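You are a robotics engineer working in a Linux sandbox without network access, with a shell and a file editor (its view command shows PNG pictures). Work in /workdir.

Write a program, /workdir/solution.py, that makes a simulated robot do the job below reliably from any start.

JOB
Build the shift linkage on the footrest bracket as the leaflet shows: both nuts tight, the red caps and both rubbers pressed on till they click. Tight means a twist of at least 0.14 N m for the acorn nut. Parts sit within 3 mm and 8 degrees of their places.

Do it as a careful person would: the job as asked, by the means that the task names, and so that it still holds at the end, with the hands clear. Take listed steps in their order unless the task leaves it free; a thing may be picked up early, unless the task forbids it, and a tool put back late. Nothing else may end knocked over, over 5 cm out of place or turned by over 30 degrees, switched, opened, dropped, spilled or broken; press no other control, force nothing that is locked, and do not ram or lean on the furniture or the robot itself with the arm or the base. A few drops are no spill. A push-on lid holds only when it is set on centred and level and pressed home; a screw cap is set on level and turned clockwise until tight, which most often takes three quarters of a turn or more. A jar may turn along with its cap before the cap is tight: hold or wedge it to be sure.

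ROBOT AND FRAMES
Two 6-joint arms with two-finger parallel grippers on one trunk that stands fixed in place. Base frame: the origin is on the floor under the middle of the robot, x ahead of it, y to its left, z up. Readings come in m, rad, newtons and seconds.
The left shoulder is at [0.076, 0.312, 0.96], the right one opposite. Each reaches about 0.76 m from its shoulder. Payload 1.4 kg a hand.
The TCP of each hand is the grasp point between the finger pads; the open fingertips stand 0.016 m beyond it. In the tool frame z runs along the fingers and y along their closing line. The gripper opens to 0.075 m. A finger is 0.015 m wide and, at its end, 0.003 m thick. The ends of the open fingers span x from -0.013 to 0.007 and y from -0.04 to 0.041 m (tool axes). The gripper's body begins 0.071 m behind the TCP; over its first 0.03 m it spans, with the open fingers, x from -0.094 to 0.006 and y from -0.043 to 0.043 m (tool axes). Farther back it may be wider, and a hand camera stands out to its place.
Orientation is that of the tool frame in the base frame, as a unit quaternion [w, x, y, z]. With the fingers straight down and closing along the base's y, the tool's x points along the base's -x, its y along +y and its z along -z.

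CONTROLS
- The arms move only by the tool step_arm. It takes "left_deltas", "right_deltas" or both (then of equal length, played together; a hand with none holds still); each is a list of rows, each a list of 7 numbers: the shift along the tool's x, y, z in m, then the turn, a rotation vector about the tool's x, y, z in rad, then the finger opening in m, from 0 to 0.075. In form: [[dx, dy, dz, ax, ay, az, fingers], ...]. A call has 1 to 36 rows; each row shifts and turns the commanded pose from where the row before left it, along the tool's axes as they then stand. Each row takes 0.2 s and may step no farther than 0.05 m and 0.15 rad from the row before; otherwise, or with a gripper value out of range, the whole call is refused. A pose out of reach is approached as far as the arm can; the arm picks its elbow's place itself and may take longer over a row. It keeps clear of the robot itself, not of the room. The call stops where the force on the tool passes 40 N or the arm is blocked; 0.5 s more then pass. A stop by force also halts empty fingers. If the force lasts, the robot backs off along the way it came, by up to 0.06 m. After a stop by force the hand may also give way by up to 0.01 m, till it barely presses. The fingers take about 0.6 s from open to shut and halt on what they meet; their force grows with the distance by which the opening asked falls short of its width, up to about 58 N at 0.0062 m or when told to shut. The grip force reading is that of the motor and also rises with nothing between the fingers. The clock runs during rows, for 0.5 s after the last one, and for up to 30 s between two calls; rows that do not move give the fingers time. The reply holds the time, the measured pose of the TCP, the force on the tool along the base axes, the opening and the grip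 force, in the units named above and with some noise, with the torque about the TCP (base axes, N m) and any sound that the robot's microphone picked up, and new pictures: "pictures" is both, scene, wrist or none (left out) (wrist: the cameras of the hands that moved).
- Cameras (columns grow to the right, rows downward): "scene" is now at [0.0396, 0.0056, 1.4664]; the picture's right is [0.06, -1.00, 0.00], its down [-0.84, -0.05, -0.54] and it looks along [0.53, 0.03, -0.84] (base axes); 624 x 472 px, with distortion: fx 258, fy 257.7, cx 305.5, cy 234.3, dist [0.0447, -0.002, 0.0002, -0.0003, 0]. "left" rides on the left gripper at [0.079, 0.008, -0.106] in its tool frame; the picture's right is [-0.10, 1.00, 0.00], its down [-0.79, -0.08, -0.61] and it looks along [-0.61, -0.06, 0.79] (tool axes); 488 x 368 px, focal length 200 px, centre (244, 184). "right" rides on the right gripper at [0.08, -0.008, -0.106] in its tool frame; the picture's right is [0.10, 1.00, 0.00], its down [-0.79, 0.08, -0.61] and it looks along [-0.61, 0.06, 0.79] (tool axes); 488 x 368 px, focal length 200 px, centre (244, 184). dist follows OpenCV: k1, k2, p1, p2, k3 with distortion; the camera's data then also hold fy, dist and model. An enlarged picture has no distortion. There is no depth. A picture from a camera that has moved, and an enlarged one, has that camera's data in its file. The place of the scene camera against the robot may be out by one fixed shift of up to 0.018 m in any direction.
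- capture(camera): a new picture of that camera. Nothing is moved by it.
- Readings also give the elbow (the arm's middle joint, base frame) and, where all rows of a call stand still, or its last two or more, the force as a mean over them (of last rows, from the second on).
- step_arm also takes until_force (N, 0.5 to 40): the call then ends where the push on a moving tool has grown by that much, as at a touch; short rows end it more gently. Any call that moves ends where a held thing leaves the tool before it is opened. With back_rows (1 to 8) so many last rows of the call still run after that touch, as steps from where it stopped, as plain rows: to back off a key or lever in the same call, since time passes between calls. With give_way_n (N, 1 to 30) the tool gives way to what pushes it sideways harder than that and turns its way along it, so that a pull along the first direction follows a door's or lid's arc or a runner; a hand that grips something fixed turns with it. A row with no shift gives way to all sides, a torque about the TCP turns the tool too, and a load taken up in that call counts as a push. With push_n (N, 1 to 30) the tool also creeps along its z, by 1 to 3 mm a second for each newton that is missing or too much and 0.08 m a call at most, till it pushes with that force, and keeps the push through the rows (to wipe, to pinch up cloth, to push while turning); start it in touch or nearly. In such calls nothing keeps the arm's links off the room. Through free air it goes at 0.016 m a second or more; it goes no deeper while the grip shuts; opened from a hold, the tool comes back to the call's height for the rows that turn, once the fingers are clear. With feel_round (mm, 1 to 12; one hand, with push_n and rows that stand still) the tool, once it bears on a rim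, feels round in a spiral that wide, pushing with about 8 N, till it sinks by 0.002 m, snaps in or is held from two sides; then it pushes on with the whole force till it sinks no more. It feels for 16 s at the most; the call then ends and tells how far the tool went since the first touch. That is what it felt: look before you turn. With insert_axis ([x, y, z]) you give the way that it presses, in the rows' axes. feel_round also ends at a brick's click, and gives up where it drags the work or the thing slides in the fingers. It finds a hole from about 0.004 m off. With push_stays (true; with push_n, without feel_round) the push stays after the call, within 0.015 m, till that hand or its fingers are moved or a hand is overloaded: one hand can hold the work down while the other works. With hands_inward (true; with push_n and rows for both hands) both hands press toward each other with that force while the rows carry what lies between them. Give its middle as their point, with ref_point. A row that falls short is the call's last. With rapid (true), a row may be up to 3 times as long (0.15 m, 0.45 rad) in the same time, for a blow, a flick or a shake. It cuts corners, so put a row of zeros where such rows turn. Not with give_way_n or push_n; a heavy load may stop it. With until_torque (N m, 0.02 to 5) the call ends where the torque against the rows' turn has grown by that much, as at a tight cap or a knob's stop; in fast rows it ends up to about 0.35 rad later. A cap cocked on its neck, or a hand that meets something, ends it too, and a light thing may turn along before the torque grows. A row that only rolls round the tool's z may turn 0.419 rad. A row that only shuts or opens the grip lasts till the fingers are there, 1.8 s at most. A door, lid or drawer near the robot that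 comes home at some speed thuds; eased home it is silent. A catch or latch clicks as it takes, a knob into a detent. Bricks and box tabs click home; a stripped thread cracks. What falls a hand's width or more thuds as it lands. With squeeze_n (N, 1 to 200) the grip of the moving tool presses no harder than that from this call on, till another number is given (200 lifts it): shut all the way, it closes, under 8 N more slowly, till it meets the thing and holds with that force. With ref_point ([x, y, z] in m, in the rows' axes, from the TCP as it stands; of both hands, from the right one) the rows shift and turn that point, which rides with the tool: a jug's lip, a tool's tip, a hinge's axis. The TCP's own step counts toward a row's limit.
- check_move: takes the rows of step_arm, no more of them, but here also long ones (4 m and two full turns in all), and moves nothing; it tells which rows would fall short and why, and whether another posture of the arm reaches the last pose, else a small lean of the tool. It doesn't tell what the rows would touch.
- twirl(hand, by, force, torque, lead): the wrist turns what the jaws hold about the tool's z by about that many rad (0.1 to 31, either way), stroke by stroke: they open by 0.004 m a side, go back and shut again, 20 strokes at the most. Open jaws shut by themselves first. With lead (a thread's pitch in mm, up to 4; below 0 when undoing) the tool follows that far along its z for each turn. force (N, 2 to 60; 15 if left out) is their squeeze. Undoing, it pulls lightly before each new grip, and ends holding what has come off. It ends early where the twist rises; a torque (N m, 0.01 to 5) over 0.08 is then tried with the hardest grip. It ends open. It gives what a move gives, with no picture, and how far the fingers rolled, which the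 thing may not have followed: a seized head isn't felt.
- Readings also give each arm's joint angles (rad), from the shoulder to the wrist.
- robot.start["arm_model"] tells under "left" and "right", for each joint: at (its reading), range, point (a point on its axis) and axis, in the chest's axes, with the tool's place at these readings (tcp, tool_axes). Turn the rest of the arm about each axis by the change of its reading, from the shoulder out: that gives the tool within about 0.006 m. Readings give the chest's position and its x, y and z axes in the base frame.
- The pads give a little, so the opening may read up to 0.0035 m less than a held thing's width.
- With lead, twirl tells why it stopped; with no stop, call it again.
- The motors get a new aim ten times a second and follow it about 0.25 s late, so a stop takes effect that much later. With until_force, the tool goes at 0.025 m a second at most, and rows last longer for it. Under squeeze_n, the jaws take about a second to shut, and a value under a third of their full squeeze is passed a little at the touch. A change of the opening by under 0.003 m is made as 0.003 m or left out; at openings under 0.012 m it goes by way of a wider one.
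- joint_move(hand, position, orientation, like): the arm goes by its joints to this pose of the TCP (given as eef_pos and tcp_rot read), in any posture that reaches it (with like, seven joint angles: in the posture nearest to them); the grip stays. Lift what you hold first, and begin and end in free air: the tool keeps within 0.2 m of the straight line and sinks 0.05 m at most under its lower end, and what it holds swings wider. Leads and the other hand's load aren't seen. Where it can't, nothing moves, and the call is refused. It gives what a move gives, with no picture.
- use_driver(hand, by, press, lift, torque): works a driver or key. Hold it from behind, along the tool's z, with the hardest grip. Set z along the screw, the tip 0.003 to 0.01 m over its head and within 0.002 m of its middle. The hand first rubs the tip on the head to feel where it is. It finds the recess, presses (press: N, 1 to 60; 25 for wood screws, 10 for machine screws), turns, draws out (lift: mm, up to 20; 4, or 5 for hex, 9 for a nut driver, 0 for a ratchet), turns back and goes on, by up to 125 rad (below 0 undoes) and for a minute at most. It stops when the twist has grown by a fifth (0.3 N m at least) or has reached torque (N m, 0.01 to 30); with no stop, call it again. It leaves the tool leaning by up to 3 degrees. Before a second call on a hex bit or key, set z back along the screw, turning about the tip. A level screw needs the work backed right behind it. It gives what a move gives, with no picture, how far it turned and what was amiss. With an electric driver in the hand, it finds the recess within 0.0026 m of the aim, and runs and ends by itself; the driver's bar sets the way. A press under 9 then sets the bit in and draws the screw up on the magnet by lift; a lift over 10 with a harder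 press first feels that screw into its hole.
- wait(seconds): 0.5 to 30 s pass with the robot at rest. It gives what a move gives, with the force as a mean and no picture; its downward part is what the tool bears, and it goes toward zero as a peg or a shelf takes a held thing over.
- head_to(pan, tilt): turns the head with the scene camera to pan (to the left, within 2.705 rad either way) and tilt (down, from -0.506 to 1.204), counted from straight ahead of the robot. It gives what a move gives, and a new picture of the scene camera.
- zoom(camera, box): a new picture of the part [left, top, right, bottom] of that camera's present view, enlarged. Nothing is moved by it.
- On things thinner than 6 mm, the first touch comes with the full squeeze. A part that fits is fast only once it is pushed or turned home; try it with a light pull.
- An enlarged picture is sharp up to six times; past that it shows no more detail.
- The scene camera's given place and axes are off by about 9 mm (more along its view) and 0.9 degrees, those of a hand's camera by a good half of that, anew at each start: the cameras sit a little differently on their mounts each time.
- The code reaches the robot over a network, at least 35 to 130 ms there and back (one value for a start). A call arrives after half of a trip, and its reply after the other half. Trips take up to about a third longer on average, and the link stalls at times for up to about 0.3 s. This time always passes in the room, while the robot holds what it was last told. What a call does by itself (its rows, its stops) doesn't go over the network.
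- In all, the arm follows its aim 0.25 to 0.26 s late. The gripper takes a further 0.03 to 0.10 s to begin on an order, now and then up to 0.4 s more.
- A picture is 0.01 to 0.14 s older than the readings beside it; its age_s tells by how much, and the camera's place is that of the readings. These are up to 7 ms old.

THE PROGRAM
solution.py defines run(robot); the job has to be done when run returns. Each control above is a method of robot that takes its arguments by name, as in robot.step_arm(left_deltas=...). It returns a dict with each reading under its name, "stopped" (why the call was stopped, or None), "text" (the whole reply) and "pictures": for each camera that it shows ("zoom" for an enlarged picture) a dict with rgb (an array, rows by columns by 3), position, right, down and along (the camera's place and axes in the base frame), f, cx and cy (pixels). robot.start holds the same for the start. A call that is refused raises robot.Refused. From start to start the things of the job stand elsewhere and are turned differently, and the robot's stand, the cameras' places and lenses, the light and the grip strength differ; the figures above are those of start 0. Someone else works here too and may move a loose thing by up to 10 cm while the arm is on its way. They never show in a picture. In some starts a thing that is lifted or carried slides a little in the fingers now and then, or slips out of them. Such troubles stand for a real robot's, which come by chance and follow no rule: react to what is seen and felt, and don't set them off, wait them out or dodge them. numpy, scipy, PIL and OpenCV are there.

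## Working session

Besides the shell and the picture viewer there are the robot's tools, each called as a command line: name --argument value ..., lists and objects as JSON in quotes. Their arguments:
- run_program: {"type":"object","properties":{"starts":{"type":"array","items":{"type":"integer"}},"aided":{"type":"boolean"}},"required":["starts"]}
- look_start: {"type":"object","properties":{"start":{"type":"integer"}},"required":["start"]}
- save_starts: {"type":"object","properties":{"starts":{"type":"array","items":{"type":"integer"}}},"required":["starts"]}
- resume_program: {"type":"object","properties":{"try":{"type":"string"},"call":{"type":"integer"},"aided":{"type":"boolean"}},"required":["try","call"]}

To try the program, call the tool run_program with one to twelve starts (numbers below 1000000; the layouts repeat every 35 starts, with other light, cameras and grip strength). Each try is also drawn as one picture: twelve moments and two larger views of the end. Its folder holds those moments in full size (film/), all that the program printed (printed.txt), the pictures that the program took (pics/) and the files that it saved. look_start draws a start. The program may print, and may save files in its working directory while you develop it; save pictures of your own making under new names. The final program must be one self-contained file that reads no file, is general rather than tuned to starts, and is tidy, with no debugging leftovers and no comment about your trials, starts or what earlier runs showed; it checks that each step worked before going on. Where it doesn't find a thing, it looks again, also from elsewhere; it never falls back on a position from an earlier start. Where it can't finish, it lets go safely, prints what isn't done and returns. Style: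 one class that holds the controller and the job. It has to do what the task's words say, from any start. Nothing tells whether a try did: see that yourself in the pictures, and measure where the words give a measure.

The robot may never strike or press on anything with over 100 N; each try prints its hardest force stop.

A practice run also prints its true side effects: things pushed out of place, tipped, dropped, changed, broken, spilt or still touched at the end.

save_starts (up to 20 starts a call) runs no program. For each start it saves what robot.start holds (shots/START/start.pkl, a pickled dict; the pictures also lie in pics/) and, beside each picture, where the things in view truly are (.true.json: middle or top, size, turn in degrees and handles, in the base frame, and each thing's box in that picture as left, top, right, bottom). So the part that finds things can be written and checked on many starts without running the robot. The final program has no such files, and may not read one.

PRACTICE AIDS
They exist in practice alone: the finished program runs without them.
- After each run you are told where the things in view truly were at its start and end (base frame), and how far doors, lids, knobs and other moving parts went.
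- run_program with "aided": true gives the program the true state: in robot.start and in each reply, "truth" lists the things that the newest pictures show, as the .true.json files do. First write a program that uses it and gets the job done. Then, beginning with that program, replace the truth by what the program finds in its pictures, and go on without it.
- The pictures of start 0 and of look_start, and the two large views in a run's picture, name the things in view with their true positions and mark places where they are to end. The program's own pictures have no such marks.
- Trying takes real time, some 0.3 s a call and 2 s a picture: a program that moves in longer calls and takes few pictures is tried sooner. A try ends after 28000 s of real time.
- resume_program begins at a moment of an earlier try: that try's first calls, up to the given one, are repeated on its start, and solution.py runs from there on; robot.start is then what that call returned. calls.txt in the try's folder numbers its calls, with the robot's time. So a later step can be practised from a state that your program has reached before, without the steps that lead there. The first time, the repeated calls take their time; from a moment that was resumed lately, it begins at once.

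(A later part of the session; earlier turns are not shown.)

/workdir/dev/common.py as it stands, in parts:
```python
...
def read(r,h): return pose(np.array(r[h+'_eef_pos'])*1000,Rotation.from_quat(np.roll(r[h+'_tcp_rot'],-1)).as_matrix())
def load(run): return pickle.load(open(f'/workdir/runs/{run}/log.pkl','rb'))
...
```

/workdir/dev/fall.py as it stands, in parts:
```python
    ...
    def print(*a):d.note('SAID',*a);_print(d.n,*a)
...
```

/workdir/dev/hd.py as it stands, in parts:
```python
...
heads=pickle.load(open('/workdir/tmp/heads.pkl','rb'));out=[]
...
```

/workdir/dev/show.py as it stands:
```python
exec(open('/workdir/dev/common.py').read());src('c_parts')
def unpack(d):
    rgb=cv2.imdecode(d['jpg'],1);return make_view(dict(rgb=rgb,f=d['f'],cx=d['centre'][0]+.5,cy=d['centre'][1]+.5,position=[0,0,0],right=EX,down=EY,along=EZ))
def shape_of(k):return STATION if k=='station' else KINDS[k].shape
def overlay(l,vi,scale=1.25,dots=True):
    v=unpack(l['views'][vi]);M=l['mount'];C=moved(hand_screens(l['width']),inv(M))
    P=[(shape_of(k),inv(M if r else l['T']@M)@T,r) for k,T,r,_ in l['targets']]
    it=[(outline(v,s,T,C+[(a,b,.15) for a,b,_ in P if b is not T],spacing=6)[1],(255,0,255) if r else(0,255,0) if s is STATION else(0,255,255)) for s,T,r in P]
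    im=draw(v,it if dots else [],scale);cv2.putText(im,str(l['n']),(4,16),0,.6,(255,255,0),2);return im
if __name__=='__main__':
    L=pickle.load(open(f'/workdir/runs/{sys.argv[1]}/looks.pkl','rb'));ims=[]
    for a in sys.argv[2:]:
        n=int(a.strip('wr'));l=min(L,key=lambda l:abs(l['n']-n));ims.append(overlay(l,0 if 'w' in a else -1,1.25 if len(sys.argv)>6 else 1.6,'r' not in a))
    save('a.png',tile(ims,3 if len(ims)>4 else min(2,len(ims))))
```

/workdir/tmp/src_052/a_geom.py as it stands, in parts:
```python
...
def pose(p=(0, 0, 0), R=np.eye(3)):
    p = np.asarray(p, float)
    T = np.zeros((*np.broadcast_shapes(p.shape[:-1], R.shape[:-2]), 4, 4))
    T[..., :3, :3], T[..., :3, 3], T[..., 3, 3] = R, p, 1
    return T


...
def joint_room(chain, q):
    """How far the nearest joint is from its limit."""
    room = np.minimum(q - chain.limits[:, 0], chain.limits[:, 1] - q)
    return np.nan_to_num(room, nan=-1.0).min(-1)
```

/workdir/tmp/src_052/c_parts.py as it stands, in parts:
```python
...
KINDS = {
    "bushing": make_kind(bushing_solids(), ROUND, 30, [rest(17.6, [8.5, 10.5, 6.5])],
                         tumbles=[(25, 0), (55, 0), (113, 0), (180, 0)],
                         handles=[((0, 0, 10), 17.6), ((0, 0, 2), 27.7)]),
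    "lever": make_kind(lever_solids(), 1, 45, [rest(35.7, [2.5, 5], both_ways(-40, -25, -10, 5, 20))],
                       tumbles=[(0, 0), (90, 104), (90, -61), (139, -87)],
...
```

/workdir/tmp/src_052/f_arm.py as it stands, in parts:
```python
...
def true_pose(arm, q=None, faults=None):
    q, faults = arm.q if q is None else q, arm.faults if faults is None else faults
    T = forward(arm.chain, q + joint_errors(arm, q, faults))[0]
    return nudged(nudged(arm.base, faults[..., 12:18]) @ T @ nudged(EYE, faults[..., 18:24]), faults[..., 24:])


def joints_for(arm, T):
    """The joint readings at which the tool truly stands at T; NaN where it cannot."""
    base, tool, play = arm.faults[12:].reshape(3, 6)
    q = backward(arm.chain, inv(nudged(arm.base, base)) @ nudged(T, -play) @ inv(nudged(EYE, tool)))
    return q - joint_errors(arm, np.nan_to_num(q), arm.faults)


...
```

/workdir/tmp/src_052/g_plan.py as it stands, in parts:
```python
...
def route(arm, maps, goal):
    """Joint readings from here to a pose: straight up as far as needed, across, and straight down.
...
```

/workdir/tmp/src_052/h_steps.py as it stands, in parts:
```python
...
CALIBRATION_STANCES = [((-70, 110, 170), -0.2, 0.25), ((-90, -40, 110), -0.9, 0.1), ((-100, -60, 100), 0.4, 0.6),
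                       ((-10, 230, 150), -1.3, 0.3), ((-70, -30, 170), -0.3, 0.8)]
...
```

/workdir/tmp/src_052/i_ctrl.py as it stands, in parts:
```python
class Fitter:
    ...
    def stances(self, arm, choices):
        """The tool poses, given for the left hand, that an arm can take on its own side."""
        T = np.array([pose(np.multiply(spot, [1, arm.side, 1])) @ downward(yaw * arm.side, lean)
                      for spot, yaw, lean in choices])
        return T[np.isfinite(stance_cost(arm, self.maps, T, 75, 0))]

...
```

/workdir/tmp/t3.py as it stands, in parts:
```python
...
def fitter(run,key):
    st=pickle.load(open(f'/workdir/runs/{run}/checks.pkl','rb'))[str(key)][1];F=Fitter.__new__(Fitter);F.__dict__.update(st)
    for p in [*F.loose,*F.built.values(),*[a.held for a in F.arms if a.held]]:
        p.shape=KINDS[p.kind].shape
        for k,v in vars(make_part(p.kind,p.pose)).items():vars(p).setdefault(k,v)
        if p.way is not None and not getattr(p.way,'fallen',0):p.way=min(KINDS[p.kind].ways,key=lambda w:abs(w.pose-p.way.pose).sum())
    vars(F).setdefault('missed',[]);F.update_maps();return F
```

```bash
cd /workdir; cat src/c_parts.py | sed -n 1,284p
```

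```text
# ---------------------------------------------------------------- the station, the parts, the hand

PIVOT, SHAFT, POST = (-5, 40), (-5, -100), (20, 100)
CRANK = 45
TOE = (75, -30)
TRAY = (-125, 175, -330, 330)
MAT_LEVEL = -4
PERCHES = {"rod": (120, -10, 16), "washer": (-75, 255, 14)}


def casting_outline(inset):
    return np.vstack([circle(21.31 - inset, SHAFT, 10, (181, 354)), circle(23.27 - inset, POST, 10, (-6, 148)),
                      [inset - 28.56, 44.49]])


def fixture_solids():
    return [
        solid(rectangle(109.41, 269.42), 1.57, 14),
        solid(casting_outline(0), 14, 21.52),
        solid(casting_outline(0), 21.52, 23.90, casting_outline(1.8), rims="", sides=False),
        *[cylinder(16.18, 23.90, 26, centre) for centre in (PIVOT, SHAFT, POST)],
        *[cylinder(7.02, 23.90, 27.06, (0, y), corners=6, rims="h", sides=False) for y in (-5, -55)],
        *stud(5.05, 26, 55.77, PIVOT, 0.98),
        solid(rectangle(12.12, 12.12, SHAFT), 26, 42.67, rims="h"),
        *stud(5.05, 42.67, 55.77, SHAFT, 0.98),
        *stud(8.85, 26, 106.57, POST, 4, top=6.25),
        solid(rectangle(35.03, 169.97, (120, -10)), 1.57, 8),
        *[solid(rectangle(25.78, 19.76, (120, y)), 8, 16.05, rims="h") for y in (60, -80)],
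        solid(rectangle(39.91, 39.91, (-75, 255)), 1.57, 8),
        solid(rectangle(28, 16, (-75, 255)), 8, 14, rims="", sides=False)]


def rim_solids():
    solids = []
    for out, half, yaw in ((147.15, 310, 0), (147.15, 310, 180), (327.17, 130, 90), (327.17, 130, 270)):
        side = pose([25, 0, 5.02]) @ turn(EZ, yaw * DEG) @ pose([out, 0, 0])
        solids += [cylinder(2.33, -half, half, corners=12, rims="", at=side @ turn(EX, np.pi / 2)),
                   solid(rectangle(1.6, 2 * half), -9, 0, at=side, rims="", sides=False)]
    return solids


def bushing_solids():
    return [cylinder(14, 0, 3.8), cylinder(8.95, 3.8, 15.8), cylinder(5.35, 0, 15.8, bore=True)]


def lever_solids():
    return [cylinder(17.9, 0, 11.9), cylinder(9.3, 0, 11.9, bore=True),
            bar(CRANK, 7.5, 11.5, np.pi), bar(np.hypot(*TOE), 7.5, 11.5, np.arctan2(*TOE[::-1])),
            *stud(3, 11.5, 27.7, (-CRANK, 0), 0.6), *stud(4.95, 11.5, 47.6, TOE, 2.5, top=3.4)]


def washer_solids():
    return [cylinder(13.9, 0, 2.9), cylinder(5.9, 0, 2.9, bore=True)]


def arm_solids():
    return [cylinder(15.95, 0, 18.5), solid(rectangle(12.5, 12.5), 0, 18.5, bore=True),
            bar(CRANK, 7.8, 15.5, np.pi), *stud(2.9, 15.5, 32.6, (-CRANK, 0), 0.6)]


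def nut_solids():
    angles = np.linspace(0, 1.45, 6)
    return [cylinder(10.95, 0, 10.6, corners=6),
            cylinder(10.95, 10.6, 10.8, top=10.3, corners=6, rims="h", sides=False),
            *dome(9.15 * np.cos(angles), 10.8 + 8.1 * np.sin(angles)), cylinder(5.2, 0, 10, rims="l", bore=True)]


def rod_solids():
    ends = [(0, 70), (0, -70)]
    return [*[cylinder(8.9, 0, 8, end) for end in ends], *[cylinder(3.4, 0, 8, end, bore=True) for end in ends],
            *[solid(rectangle(7.0, 16, (0, y)), 0.9, 7.1) for y in (54, -54)],
            cylinder(3.2, -46, 46, corners=16, at=pose([0, 0, 4]) @ turn(EX, np.pi / 2), rims="")]


def cap_solids():
    return [cylinder(7.5, 0, 11.7), *dome((7.5, 3.8, 0.7), (11.7, 13.7, 14)), cylinder(3.2, 0, 9, rims="l", bore=True)]


def rubber_solids(radius, core, bore, chamfer, ribs, neck, lip, length, crown):
    return [*[cylinder(radius, low, high, corners=24) for low, high in ribs],
            cylinder(chamfer, 0, ribs[0][0], top=radius, corners=24, rims="l"),
            cylinder(core, 1, neck, corners=24, rims=""), cylinder(bore, 0, 10, corners=24, rims="l", bore=True),
            cylinder(core, neck, lip, top=radius, corners=24, rims="h"),
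            cylinder(radius, lip, length, top=crown, corners=24, rims="h")]


def peg_rubber_solids():
    ribs = [(1.7, 6.5)] + [(3.05 + 8.66 * k, 6.5 + 8.66 * k) for k in range(1, 9)]
    return rubber_solids(16.95, 15.65, 10.4, 16.1, ribs, 80, 85.2, 87.3, 13.9)


def toe_rubber_solids():
    ribs = [(1.35 + 7.75 * k, 4.5 + 7.75 * k) for k in range(5)]
    return rubber_solids(11, 9.75, 6.4, 10, ribs, 39.4, 41.1, 43.1, 8.1)


FINGER_LAYERS = [  # z, then the back in x and the inner and outer face in y; the front is at x = 6
    (16, -4.74, 0, 2.37), (14, -6.67, 0, 3.05), (4, -16.16, 0, 4.84), (-8, -26.8, 0.63, 6.91),
    (-14, -32.2, 1.02, 8.7), (-22, -39.6, 1.52, 12.11), (-34, -50.12, 2.24, 17.15), (-44, -60.28, 2.86, 21.34)]


def finger_solids(side, opening=0):
    outlines = [np.array([[6, outer], [back, outer], [back, inner], [6, inner]])[::side] * [1, side]
                + [0, side * opening / 2] for _, back, inner, outer in FINGER_LAYERS]
    return [solid(outlines[k + 1], FINGER_LAYERS[k + 1][0], FINGER_LAYERS[k][0], outlines[k], rims="" if k else "h")
            for k in range(len(outlines) - 1)]


FIXTURES = make_shape(fixture_solids())
STATION = make_shape(fixture_solids() + rim_solids())
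FINGERS = {side: make_shape(finger_solids(side)) for side in (1, -1)}
PALM = make_shape([solid(rectangle(100, 130, (-44, 0)), -200, -44)])


def hand_screens(opening):
    return [(FINGERS[side], pose([0, side * opening / 2, 0]), -0.7) for side in (1, -1)] + [(PALM, EYE, -0.7)]


def box_points(low, high, spacing):
    axes = [np.linspace(a, b, int(np.ceil((b - a) / spacing)) + 1) for a, b in zip(low, high)]
    points = np.array(list(product(*axes)))
    return points[(np.isclose(points, low) | np.isclose(points, high)).any(1)]


BODY_POINTS = np.vstack([box_points((-100, -55, -100), (8, 55, -53), 24),
                         box_points((-80, -38, -240), (-8, 38, -120), 40),
                         apply(pose([79.5, 0, -106]) @ turn(EY, -0.66), box_points((-60, -21, -14), (13, 21, 13), 22))])


def finger_points():
    layers, points = np.array(FINGER_LAYERS)[::-1], []
    for z in (16, 11, 5, -2, -10, -19, -28, -37, -45):
        back, inner, outer = (np.interp(z, layers[:, 0], layers[:, k]) for k in (1, 2, 3))
        points += product(np.linspace(back, 6, int((6 - back) / (7 if z > -5 else 12)) + 2),
                          np.outer([-1, 1], [inner + 0.01, outer]).ravel(), [z])
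    return np.array(points)


HAND_POINTS = np.vstack([finger_points(), BODY_POINTS])
HAND_MARGINS = np.digitize(-HAND_POINTS[:, 2], [5, 40])


def hand_points(opening):
    outward = np.sign(HAND_POINTS[:, 1:2]) * (HAND_POINTS[:, 2:] > -50) * EY
    return HAND_POINTS + np.multiply.outer(opening, outward) / 2


LEANS = (-20, -10, 0, 10, 20, 30, 38, 45)


def rest(width, tips, yaws=(0,), spots=((0, 0),), leans=LEANS, lying=EYE, rolls=(EYE,), cost=0):
    """Grips that take a part from where it stands or lies on level ground.

    Of the fingertips' heights and their spots, the earlier ones are preferred.
    """
    grips, costs = [], []
    for (i, tip), (j, spot), yaw, lean, roll in product(enumerate(tips), enumerate(spots), yaws, leans, rolls):
        fingers = roll @ pose([*spot, tip + 0.8 * bool(lean)]) @ downward(yaw * DEG, lean * DEG)
        grips.append(inv(lying) @ fingers @ pose([-0.5 - 7 * np.sin(lean * DEG), 0, -16]))
        costs.append(cost + 0.5 * i + 0.3 * j + 2 * (1 + fingers[2, 2]))
    return Record(pose=lying, widths=np.full(len(grips), width), grips=np.array(grips), costs=np.array(costs))


def on_side(axis_height, length):
    return pose([-length / 2, 0, axis_height]) @ turn(EY, np.pi / 2)


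def both_ways(*yaws):
    return [yaw + half for yaw in yaws for half in (0, 180)]


ROUND = 24


def turns(count):
    return turn(EZ, np.arange(count) * 2 * np.pi / count)


def make_way(T, symmetry, two_ended, fallen=False):
    """How a part rests: turned tells whether its heading matters, lying whether its ends can be mixed up."""
    lying = two_ended and abs(T[2, 2]) < 0.5
    return Record(pose=T, fallen=fallen, lying=lying, turned=symmetry < ROUND or lying or fallen)


def with_grips(way, rests, shape):
    """Gives a way those grips of some rests in which the open hand does not touch the part."""
    grips, widths, costs = (np.concatenate([vars(each)[name] for each in rests])
                            for name in ("grips", "widths", "costs"))
    points = apply(grips, hand_points(widths + 10))
    free = np.all([(points @ s.faces.T - s.offsets > 2).any(-1)
                   | (np.linalg.norm(points - s.middle, axis=-1) > s.radius + 2) for s in shape.solids], (0, 2))
    way.grips, way.widths, way.costs = grips[free], widths[free], costs[free]
    return way


def make_kind(solids, symmetry, squeeze, *ways, two_ended=False, soft=0, tumbles=(), handles=()):
    """A kind of part, with a list of rests for each way in which it comes.

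    One that is two-ended looks much the same from its open and its closed end, and soft is the diameter of
    one that gives in a grip. tumbles are the tilts and spins, in degrees, at which it may lie after a fall,
    and handles the middles and diameters of round places to take it by then.
    """
    shape = make_shape(solids)
    middle = pose(-shape.points.mean(0))
    fallen = [turn(EY, tilt * DEG) @ turn(EZ, spin * DEG) @ middle for tilt, spin in tumbles]
    return Record(shape=shape, symmetry=symmetry, squeeze=squeeze, two_ended=two_ended, soft=soft, handles=handles,
                  ways=[with_grips(make_way(rests[0].pose, symmetry, two_ended), rests, shape) for rests in ways],
                  tumbles=[make_way(on_ground(shape, T), symmetry, two_ended, True) for T in fallen])


def on_ground(shape, T):
    return raised(T, -apply(T, shape.points)[:, 2].min())


def fallen_way(kind, T):
    """The way of a part that lies askew at T, with grips across its handles besides the usual ones."""
    way = make_way(turn(EZ, -np.arctan2(T[1, 2], T[0, 2])) @ pose(R=T[:3, :3]), kind.symmetry, kind.two_ended, True)
    rests = [kind.ways[0]]
    for k, (middle, width) in enumerate(kind.handles):
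        x, y, z = apply(way.pose, middle)
        rests.append(rest(width, [z - 5.5, z - 3], both_ways(0), [(x, y)], lying=way.pose, cost=0.7 * k))
    points = apply(way.pose, kind.shape.points)
    (x, y, z), length = (points.min(0) + points.max(0)) / 2, np.ptp(points[:, 0])
    if np.ptp(points[:, 1]) < 30:
        rests.append(rest(length, [z - 4], both_ways(90), [(x, y)], lying=way.pose, cost=1))
    return with_grips(way, rests, kind.shape)


ROD_ROLLS = pose([0, 0, 4]) @ turn(EY, np.arange(-40, 41, 10) * DEG) @ pose([0, 0, -4])
KINDS = {
    "bushing": make_kind(bushing_solids(), ROUND, 30, [rest(17.6, [8.5, 10.5, 6.5])],
                         tumbles=[(25, 0), (55, 0), (113, 0), (180, 0)],
                         handles=[((0, 0, 10), 17.6), ((0, 0, 2), 27.7)]),
    "lever": make_kind(lever_solids(), 1, 45, [rest(35.7, [2.5, 5], both_ways(-40, -25, -10, 5, 20))],
                       tumbles=[(0, 0), (90, 104), (90, -61), (139, -87)],
                       handles=[((0, 0, 6), 35.7), ((*TOE, 30), 9.8), ((-CRANK, 0, 21), 5.9)]),
    "washer": make_kind(washer_solids(), ROUND, 25, [rest(27.6, [-1, 0.5], leans=(-10, 0, 10, 20))],
                        tumbles=[(20, 0), (40, 0), (65, 0)], handles=[((0, 0, 1.5), 27.6)]),
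    "arm": make_kind(arm_solids(), 1, 45, [rest(31.7, [5, 9], both_ways(-40, -20, 0, 20, 40))],
                     tumbles=[(0, 0), (90, 101), (90, -101), (166, 0)],
                     handles=[((0, 0, 9), 31.7), ((-CRANK, 0, 25), 5.7)]),
    "nut": make_kind(nut_solids(), 6, 30, [rest(19, [3.5, 6])],
                     tumbles=[(90, 30), (120, 30), (160, 0)], handles=[((0, 0, 6), 21)]),
    "rod": make_kind(rod_solids(), 2, 45, [rest(6.2, [-2, 0.5], [-90], [(0, 0), (0, 18), (0, -18), (0, 34), (0, -34)],
                                                leans=(-10, 0, 10, 20, 30), rolls=ROD_ROLLS)],
                     tumbles=[(0, 0)]),
    "cap": make_kind(cap_solids(), ROUND, 12, [rest(14.9, [4, 6, 7.5])],
                     two_ended=True, tumbles=[(90, 0), (170, 0)], handles=[((0, 0, 6.5), 14.9)]),
    "peg rubber": make_kind(peg_rubber_solids(), ROUND, 20,
                            [rest(33, [4, 9, 12], both_ways(0), [(12, 0), (24, 0), (0, 0)], (-30, *LEANS),
                                  on_side(16.3, 87))],
                            [rest(33, [58])], two_ended=True, soft=33.9),
    "toe rubber": make_kind(toe_rubber_solids(), ROUND, 15,
                            [rest(21, [2, 5], both_ways(0), [(3, 0), (9, 0)], (-30, *LEANS), on_side(10.5, 43)),
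                             rest(43, [2, 6, 9], both_ways(90), lying=on_side(10.5, 43), cost=1.5)],
                            [rest(21, [22])], two_ended=True, soft=22),
}


def make_part(kind, T, way=None):
    """A part; score and merit tell how well the hand's and the head's camera last saw it there.

    Its lead is the point that goes onto a stud, and landing is where that point last came to rest over its seat.
    """
    return Record(kind=kind, shape=KINDS[kind].shape, pose=T, surveyed=T, way=way,
                  lead=np.zeros(3), landing=np.zeros(3), score=0.0, merit=0.0, trust=0.0,
                  doubt=None, astray=None, fast=False, presses=0)


def shape_in_grip(part, width):
    kind = KINDS[part.kind]
    return squashed(kind.shape, part.pose[1, :3], width / kind.soft) if width < kind.soft else kind.shape


def mouth(part, T):
    """Where the part's hole opens, in the tool frame that T leads to; of the rod's eyes, the one by the camera."""
    ends = [[0, 70, 4], [0, -70, 4]] if part.kind == "rod" else [[0, 0, 4]]
    return max(apply(T @ part.pose, ends), key=lambda point: point[0])


def ground_level(x, y):
    return 0 if TRAY[0] < x < TRAY[1] and TRAY[2] < y < TRAY[3] else MAT_LEVEL
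```

```bash
cd /workdir; cat dev/ff.py | head -30; cat tmp/t3.py | head -30; cat dev/build.py
```

```text
# ff.py k runs: survey with every kind in trouble on the last head views
exec(open('/workdir/dev/show.py').read().split("if __name__")[0]);src('e_find','f_arm','g_plan','h_steps','i_ctrl')
exec(open('/workdir/dev/truth.py').read().split('def from_truth')[0])
def setup(h,first):
    F=Fitter.__new__(Fitter);F.head=h['head'];F.missed=[];F.built={n:make_part(k,T) for n,(k,T) in h['built'].items()};F.loose=[];F.arms=[]
    F.first_scene=overview([unpack(v) for v in first['views']],first['head']);F.head_views=lambda:[unpack(v) for v in h['views']];return F
SEARCH_ORDER[-2:]=['nut','washer']
if __name__=='__main__':
  for r in sys.argv[2:][int(sys.argv[1])::2]:
    r,_,k=r.partition(':');H=pickle.load(open(f'/workdir/runs/{r}/heads.pkl','rb'));h=H[int(k or -1)];F=setup(h,H[0]);F.troubled=set(KINDS);t0=time.time()
    R=[];_rate=rate
    def rate(p,*a):_rate(p,*a);R.append((p.kind,p.merit,p.way.fallen,middle_of(p),np.arccos(p.pose[2,2])/DEG))
    F.survey();rate=_rate;o=[]
    for p in F.loose:
        c=apply(p.pose,(p.shape.points.max(0)+p.shape.points.min(0))/2)
        t=min([t for t in h['things'] if NAMES.get(t['name'])==p.kind],key=lambda t:np.linalg.norm(np.array(t['centre'])*1000-h['S']-c));e=c-np.array(t['centre'])*1000+h['S']
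        tilt=np.arccos(np.clip(p.pose[2,2],-1,1))/DEG;other=max([(m,a) for k,m,f,x,a in R if k==p.kind and abs(a-tilt)>20 and np.linalg.norm(x-middle_of(p))<30],default=(0,0))
        o.append(f"{p.kind[:3]} {p.merit:.2f} t{tilt:.0f}/{t['tilt']} vs {other[0]:.2f} t{other[1]:.0f}"+(f' e{e.round().astype(int).tolist()}' if np.linalg.norm(e)>2.5 else ''))
    print(r,f'{time.time()-t0:.0f}s',F.unseen(),'|'.join(x for x in o if x[:3] not in('peg','toe')),flush=True)
exec(open('/workdir/dev/common.py').read());src('c_parts','e_find','f_arm','g_plan','h_steps','i_ctrl')
def fitter(run,key):
    st=pickle.load(open(f'/workdir/runs/{run}/checks.pkl','rb'))[str(key)][1];F=Fitter.__new__(Fitter);F.__dict__.update(st)
    for p in [*F.loose,*F.built.values(),*[a.held for a in F.arms if a.held]]:
        p.shape=KINDS[p.kind].shape
        for k,v in vars(make_part(p.kind,p.pose)).items():vars(p).setdefault(k,v)
        if p.way is not None and not getattr(p.way,'fallen',0):p.way=min(KINDS[p.kind].ways,key=lambda w:abs(w.pose-p.way.pose).sum())
    vars(F).setdefault('missed',[]);F.update_maps();return F
import sys,glob,pickle,base64,zlib
s='\n\n\n'.join(open(f).read().strip('\n') for f in sorted(glob.glob('/workdir/src/*.py')))+'\n'
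if len(sys.argv)>1:
    s+='\n\n'+open('/workdir/dev/hooks.py').read()+open('/workdir/dev/truth.py').read()
    st=None
    if len(sys.argv)>3:
        n,b=pickle.load(open(glob.glob(f'/workdir/runs/{sys.argv[2]}*/checks.pkl')[0],'rb'))[sys.argv[3]];b.get('first') or b.update(first=pickle.load(open(glob.glob(f'/workdir/runs/{sys.argv[2]}*/heads.pkl')[0],'rb'))[1]);b=pickle.dumps(b);st=base64.b64encode(zlib.compress(b)).decode();print('call',n)
    s+=f'STATE={st!r}\n'+open(f'/workdir/dev/{sys.argv[1]}.py').read()
    if 'def run(' not in open(f'/workdir/dev/{sys.argv[1]}.py').read():s+=open('/workdir/dev/x0.py').read()
open('/workdir/solution.py','w').write(s)
```

```bash
cd /workdir; cat > tmp/q1.py <<'E'
__name__='x';exec(open('/workdir/dev/ff.py').read());exec(open('/workdir/tmp/t3.py').read().split('\n',1)[1])
C=pickle.load(open('/workdir/runs/052_start45/checks.pkl','rb'))
for k in ('936','982','1031','1076','1125','1587'):
    p=C[k][1]['built']["lever's cap"];print(k,p.presses,p.fast,p.pose[:3,3].round(1),C[k][1]['built']['lever'].pose[:3,3].round(1),C[k][1]['clicks'])
print(KINDS['cap'].shape.points[:,2].max(),KINDS['peg rubber'].shape.points[:,2].max(),KINDS['toe rubber'].shape.points[:,2].max())
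for k in ('941','978','1027','1072','1121'):
    a=C[k][1]['arms'];print(k,[ (true_pose(x)[:3,3].round(1),true_pose(x)[:3,2].round(2)) for x in a][0])
E
OMP_NUM_THREADS=1 python3 tmp/q1.py
```

```text
936 0 False [-50.4  40.2  51.8] [-5.  39.9 30. ] 0
982 0 False [-50.6  41.8  52.5] [-5.1 39.9 30. ] 0
1031 0 False [-51.   42.   52.7] [-5.1 39.9 30. ] 0
1076 0 False [-50.9  42.1  54.8] [-5.1 39.9 30. ] 0
1125 0 False [-51.   42.   54.2] [-5.1 39.8 30. ] 0
1587 0 False [-51.   41.7  50.9] [-5.4 39.6 30.1] 0
14.0 87.3 43.1
941 (array([-48.3,  39. , 105.4]), array([-0.  , -0.01, -1.  ]))
978 (array([-49. ,  40.4,  81.6]), array([-0.  , -0.01, -1.  ]))
1027 (array([-49. ,  40.1,  81.6]), array([-0.  , -0.01, -1.  ]))
1072 (array([-48.6,  40.6,  81.6]), array([ 0., -0., -1.]))
1121 (array([-49.1,  41.8,  81.5]), array([-0., -0., -1.]))
```

```bash
cd /workdir; cat > tmp/q2.py <<'E'
import pickle,glob,numpy as np,sys
__name__='x';exec(open('/workdir/dev/ff.py').read())
for r in sorted(glob.glob('/workdir/runs/052_*')):
    try:H=pickle.load(open(r+'/heads.pkl','rb'))
    except Exception as e:print(r,e);continue
    h=H[-1]
    print(r[-7:],h['n'],h['S'],[(t['name'][:9],(np.array(t['centre'])*1000-h['S']).round(1).tolist(),t['tilt']) for t in h['things'] if 'cap' in t['name'] or 'rod' in t['name'] and 'rest' not in t['name'] and 'cradle' not in t['name']])
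print([t for t in h['things'] if 'cap' in t['name']])
E
OMP_NUM_THREADS=1 python3 tmp/q2.py; grep -c "heard" runs/05[02]*/log.txt
```

```text
start35 1435 [515.  80. 744.] [('shift rod', [-50.0, -32.0, 46.0], 0), ('rod retai', [-50.0, 38.0, 57.0], 0), ('rod retai', [-50.0, -102.0, 57.0], 0)]
start36 1380 [415.  80. 744.] [('shift rod', [-50.0, -30.0, 45.0], 0), ('rod retai', [-50.0, 40.0, 57.0], 1), ('rod retai', [-50.0, -99.0, 57.0], 0)]
start37 1463 [465. 130. 744.] [('shift rod', [-50.0, -29.0, 46.0], 0), ('rod retai', [-50.0, 41.0, 57.0], 1), ('rod retai', [-50.0, -99.0, 57.0], 0)]
start38 1560 [465.  80. 744.] [('shift rod', [-50.0, -30.0, 45.0], 0), ('rod retai', [-50.0, 40.0, 57.0], 1), ('rod retai', [-50.0, -100.0, 57.0], 0)]
start40 1378 [415. 130. 744.] [('shift rod', [-50.0, -29.0, 45.0], 0), ('rod retai', [-50.0, 41.0, 57.0], 1), ('rod retai', [-50.0, -99.0, 57.0], 0)]
start42 1629 [415.  80. 744.] [('shift rod', [-50.0, -30.0, 46.0], 0), ('rod retai', [-50.0, 40.0, 57.0], 1), ('rod retai', [-50.0, -100.0, 57.0], 0)]
start44 2125 [515.  30. 744.] [('shift rod', [-50.0, -29.0, 46.0], 0), ('rod retai', [-50.0, 41.0, 57.0], 1), ('rod retai', [-50.0, -99.0, 57.0], 0)]
start45 882 [465.  80. 744.] [('shift rod', [-50.0, -30.0, 46.0], 0), ('rod retai', [149.0, 252.0, 7.0], 0), ('rod retai', [-33.0, -246.0, 7.0], 0)]
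start46 2018 [465. 180. 744.] [('shift rod', [-49.0, -30.0, 45.0], 0), ('rod retai', [-49.0, 40.0, 57.0], 1), ('rod retai', [-49.0, -101.0, 57.0], 0)]
start49 20 [465.  80. 744.] [('shift rod', [120.0, -10.0, 20.0], 0), ('rod retai', [161.0, 168.0, 7.0], 0), ('rod retai', [-30.0, -267.0, 7.0], 0)]
[{'name': 'rod retaining cap', 'centre': [0.626, 0.248, 0.751], 'size': [0.015, 0.015, 0.014], 'yaw': -168.0, 'tilt': 0, 'foot_top_z': [0.744, 0.758]}, {'name': 'rod retaining cap', 'centre': [0.435, -0.187, 0.751], 'size': [0.015, 0.015, 0.014], 'yaw': -128.0, 'tilt': 0, 'foot_top_z': [0.744, 0.758]}]
runs/050_start12/log.txt:0
runs/050_start13/log.txt:4
runs/050_start17/log.txt:4
runs/050_start18/log.txt:4
runs/050_start19/log.txt:4
runs/050_start4/log.txt:0
runs/050_start6/log.txt:4
runs/050_start8/log.txt:4
runs/052_start35/log.txt:4
runs/052_start36/log.txt:4
runs/052_start37/log.txt:4
runs/052_start38/log.txt:4
runs/052_start40/log.txt:4
runs/052_start42/log.txt:4
runs/052_start44/log.txt:4
runs/052_start45/log.txt:13
runs/052_start46/log.txt:4
runs/052_start49/log.txt:0
```

```bash
cd /workdir; cat runs/052_start49/log.txt | cut -c1-200 | tail -22; cat > tmp/q3.py <<'E'
__name__='x';exec(open('/workdir/dev/ff.py').read());exec(open('/workdir/tmp/t3.py').read().split('\n',1)[1])
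C=pickle.load(open('/workdir/runs/052_start49/checks.pkl','rb'));print(list(C))
k=[k for k in C if k.isdigit()][-1]
F=fitter('052_start49',k);arm=F.arms[1]
print(true_pose(arm)[:3,3],arm.q,joint_room(arm.chain,arm.q))
for p in F.loose:print(p.kind,p.pose[:3,3].round(),p.pose[:3,2].round(1))
for T in F.stances(arm,CALIBRATION_STANCES):
    try:r=len(route(arm,F.maps,T))
    except RuntimeError as e:r=e
    q=joints_for(arm,T);print(T[:3,3],q.round(2),joint_room(arm.chain,q).round(2),r)
try:print(len(route(arm,F.maps,true_pose(arm,arm.parked))))
except RuntimeError as e:print(e)
print(F.clutter.max(),np.argwhere(F.clutter>60).mean(0) if (F.clutter>60).any() else '')
cv2.imwrite('/workdir/tmp/a.png',cv2.applyColorMap(np.clip((F.maps[0]+4)*2,0,255).astype(np.uint8),cv2.COLORMAP_JET).transpose(1,0,2)[::-1,::-1])
E
OMP_NUM_THREADS=1 python3 tmp/q3.py
```

```text
  12 CHECKPOINT survey12
  20 SURVEY rod 1.00 was 1.12 cap 1.81 cap 1.76 bus 1.62 lev 1.54 peg 1.58 t0.28 arm 1.42 toe 1.57 nut 1.44 nut 1.40
  20 TRUTH
  21 step l 2 cmd [0.0 0.0 0.0] at [-233.4 421.8 256.1] F [0.4 0.9 -0.2] T [-0.02  0.03  0.03] w 75.0/0   
  24 step l 20 cmd [57.5 -375.0 -56.6] at [-69.4 112.4 172.3] F [-0.1 0.2 -0.2] T [-0.02 -0.01 -0.01] w 75.0/0   
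  25     look sc 0.76/938 d [-0.5 3.8 -3.3 1.9 0.8 0.2] aim 0.0
  26 step l 10 cmd [-83.6 -135.5 -64.7] at [-89.1 -39.2 109.2] F [-2.3 0.7 -0.4] T [0.   0.   0.02] w 75.0/0   
  27     look sc 0.94/901 d [2.1 1.0 4.5 1.7 -0.1 0.2] aim 0.0
  28 step l 15 cmd [11.2 -31.6 -13.6] at [-101.0 -60.8 96.3] F [1.2 -0.3 -0.3] T [ 0.05 -0.02 -0.01] w 75.0/0   
  29     look sc 0.69/934 d [5.3 -1.4 -1.3 1.0 0.3 0.2] aim 0.0
  30 step l 21 cmd [264.0 95.8 23.0] at [-15.2 229.4 148.4] F [1.1 0.0 -0.7] T [-0.02 -0.01  0.01] w 75.0/0   
  31     look sc 0.85/637 d [1.5 -2.9 1.7 0.3 0.7 -0.0] aim 0.0
  32 step l 17 cmd [44.9 -227.5 111.3] at [-69.1 -27.2 170.7] F [0.5 -0.1 0.0] T [-0.02 -0.02 -0.02] w 75.0/0   
  33     look sc 0.86/809 d [-1.1 -0.8 2.0 0.2 0.1 0.1] aim 0.0
  34 step l 28 cmd [-372.5 382.0 86.9] at [-238.4 407.9 255.6] F [0.0 -0.3 -0.5] T [ 0.05 -0.01  0.03] w 75.0/0   
  35 step r 2 cmd [0.0 0.0 0.0] at [-233.1 -576.1 257.6] F [0.2 -0.2 -0.3] T [-0.01  0.01  0.01] w 75.0/0   
  38 step r 30 cmd [6.7 540.8 -39.2] at [-67.7 -111.6 172.3] F [0.2 0.2 1.0] T [-0.01  0.02  0.07] w 75.0/0   
  39     look sc 0.57/985 d [3.1 -23.8 1.1 3.1 5.0 -1.1] aim 0.0
  39 SAID the right arm finds no free way
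  40 step r 30 cmd [-366.2 -395.0 35.5] at [-217.6 -585.3 258.2] F [0.7 0.1 1.0] T [ 0.01 -0.01 -0.02] w 75.0/0   
  40 SAID Not done: bushing, lever, washer, shift arm, pivot nut, shaft nut, rod, lever's cap, shift arm's cap, peg rubber, toe rubber
  40 CHECKPOINT end
['survey12', '25', '27', '29', '31', '33', '39', 'end']
[ -64.62 -135.4   173.37] [0.67 0.55 1.36 0.99 1.68 0.46] 0.5452410888071346
rod [120. -10.  16.] [0. 0. 1.]
washer [-75. 256.  14.] [0. 0. 1.]
cap [162. 169.  -0.] [-0. -0.  1.]
cap [ -30. -268.   -0.] [-0.  0.  1.]
bushing [-144.  207.   -4.] [0. 0. 1.]
lever [ 24. 302.   0.] [-0. -0.  1.]
peg rubber [ 153. -299.   17.] [-1.   0.1 -0. ]
arm [  33. -221.   -0.] [-0.  0.  1.]
toe rubber [ 105. -191.   -0.] [-0.  0.  1.]
nut [ 48. 167.   0.] [-0. -0.  1.]
nut [ -21. -371.   -4.] [0. 0. 1.]
[ -70. -110.  170.] [0.76 0.58 1.32 0.97 1.79 0.51] 0.56 5
[ -10. -230.  150.] [ 0.43  0.5   1.52  0.87  1.43 -0.88] 0.67 14
[-70.  30. 170.] [1.07 0.63 1.39 0.42 2.17 0.55] 0.93 11
30
270 [508.17 602.24]
```

```bash
cd /workdir; python3 dev/show.py 052_start49 39w 25w; grep -h "look sc" runs/05[02]_*/log.txt | awk '$1<50' | grep -v built | awk '{print $4,$6,$7,$8,$9,$10,$11}' | sort | head -12
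```

```text
0.42/907 [6.3 18.9 -4.4 -7.5 0.7 0.9]
0.45/949 [-12.8 6.5 13.1 1.2 1.6 1.8]
0.46/545 [4.3 -10.7 -4.5 3.7 -3.6 1.6]
0.50/1008 [-2.8 -5.0 -1.0 -1.9 0.4 3.8]
0.50/957 [10.1 -2.6 -16.6 -2.8 -3.3 3.0]
0.50/991 [6.8 -3.3 -15.9 0.0 -0.7 5.4]
0.52/976 [7.6 17.3 0.2 0.3 -0.4 -2.7]
0.56/951 [0.1 -9.9 14.4 -0.2 -0.6 3.7]
0.57/985 [3.1 -23.8 1.1 3.1 5.0 -1.1]
0.59/944 [-2.4 -0.6 0.9 0.7 0.6 -0.4]
0.61/927 [2.1 -3.5 8.9 0.8 -2.5 4.2]
0.62/882 [2.2 0.5 -3.1 0.1 0.7 0.1]
```

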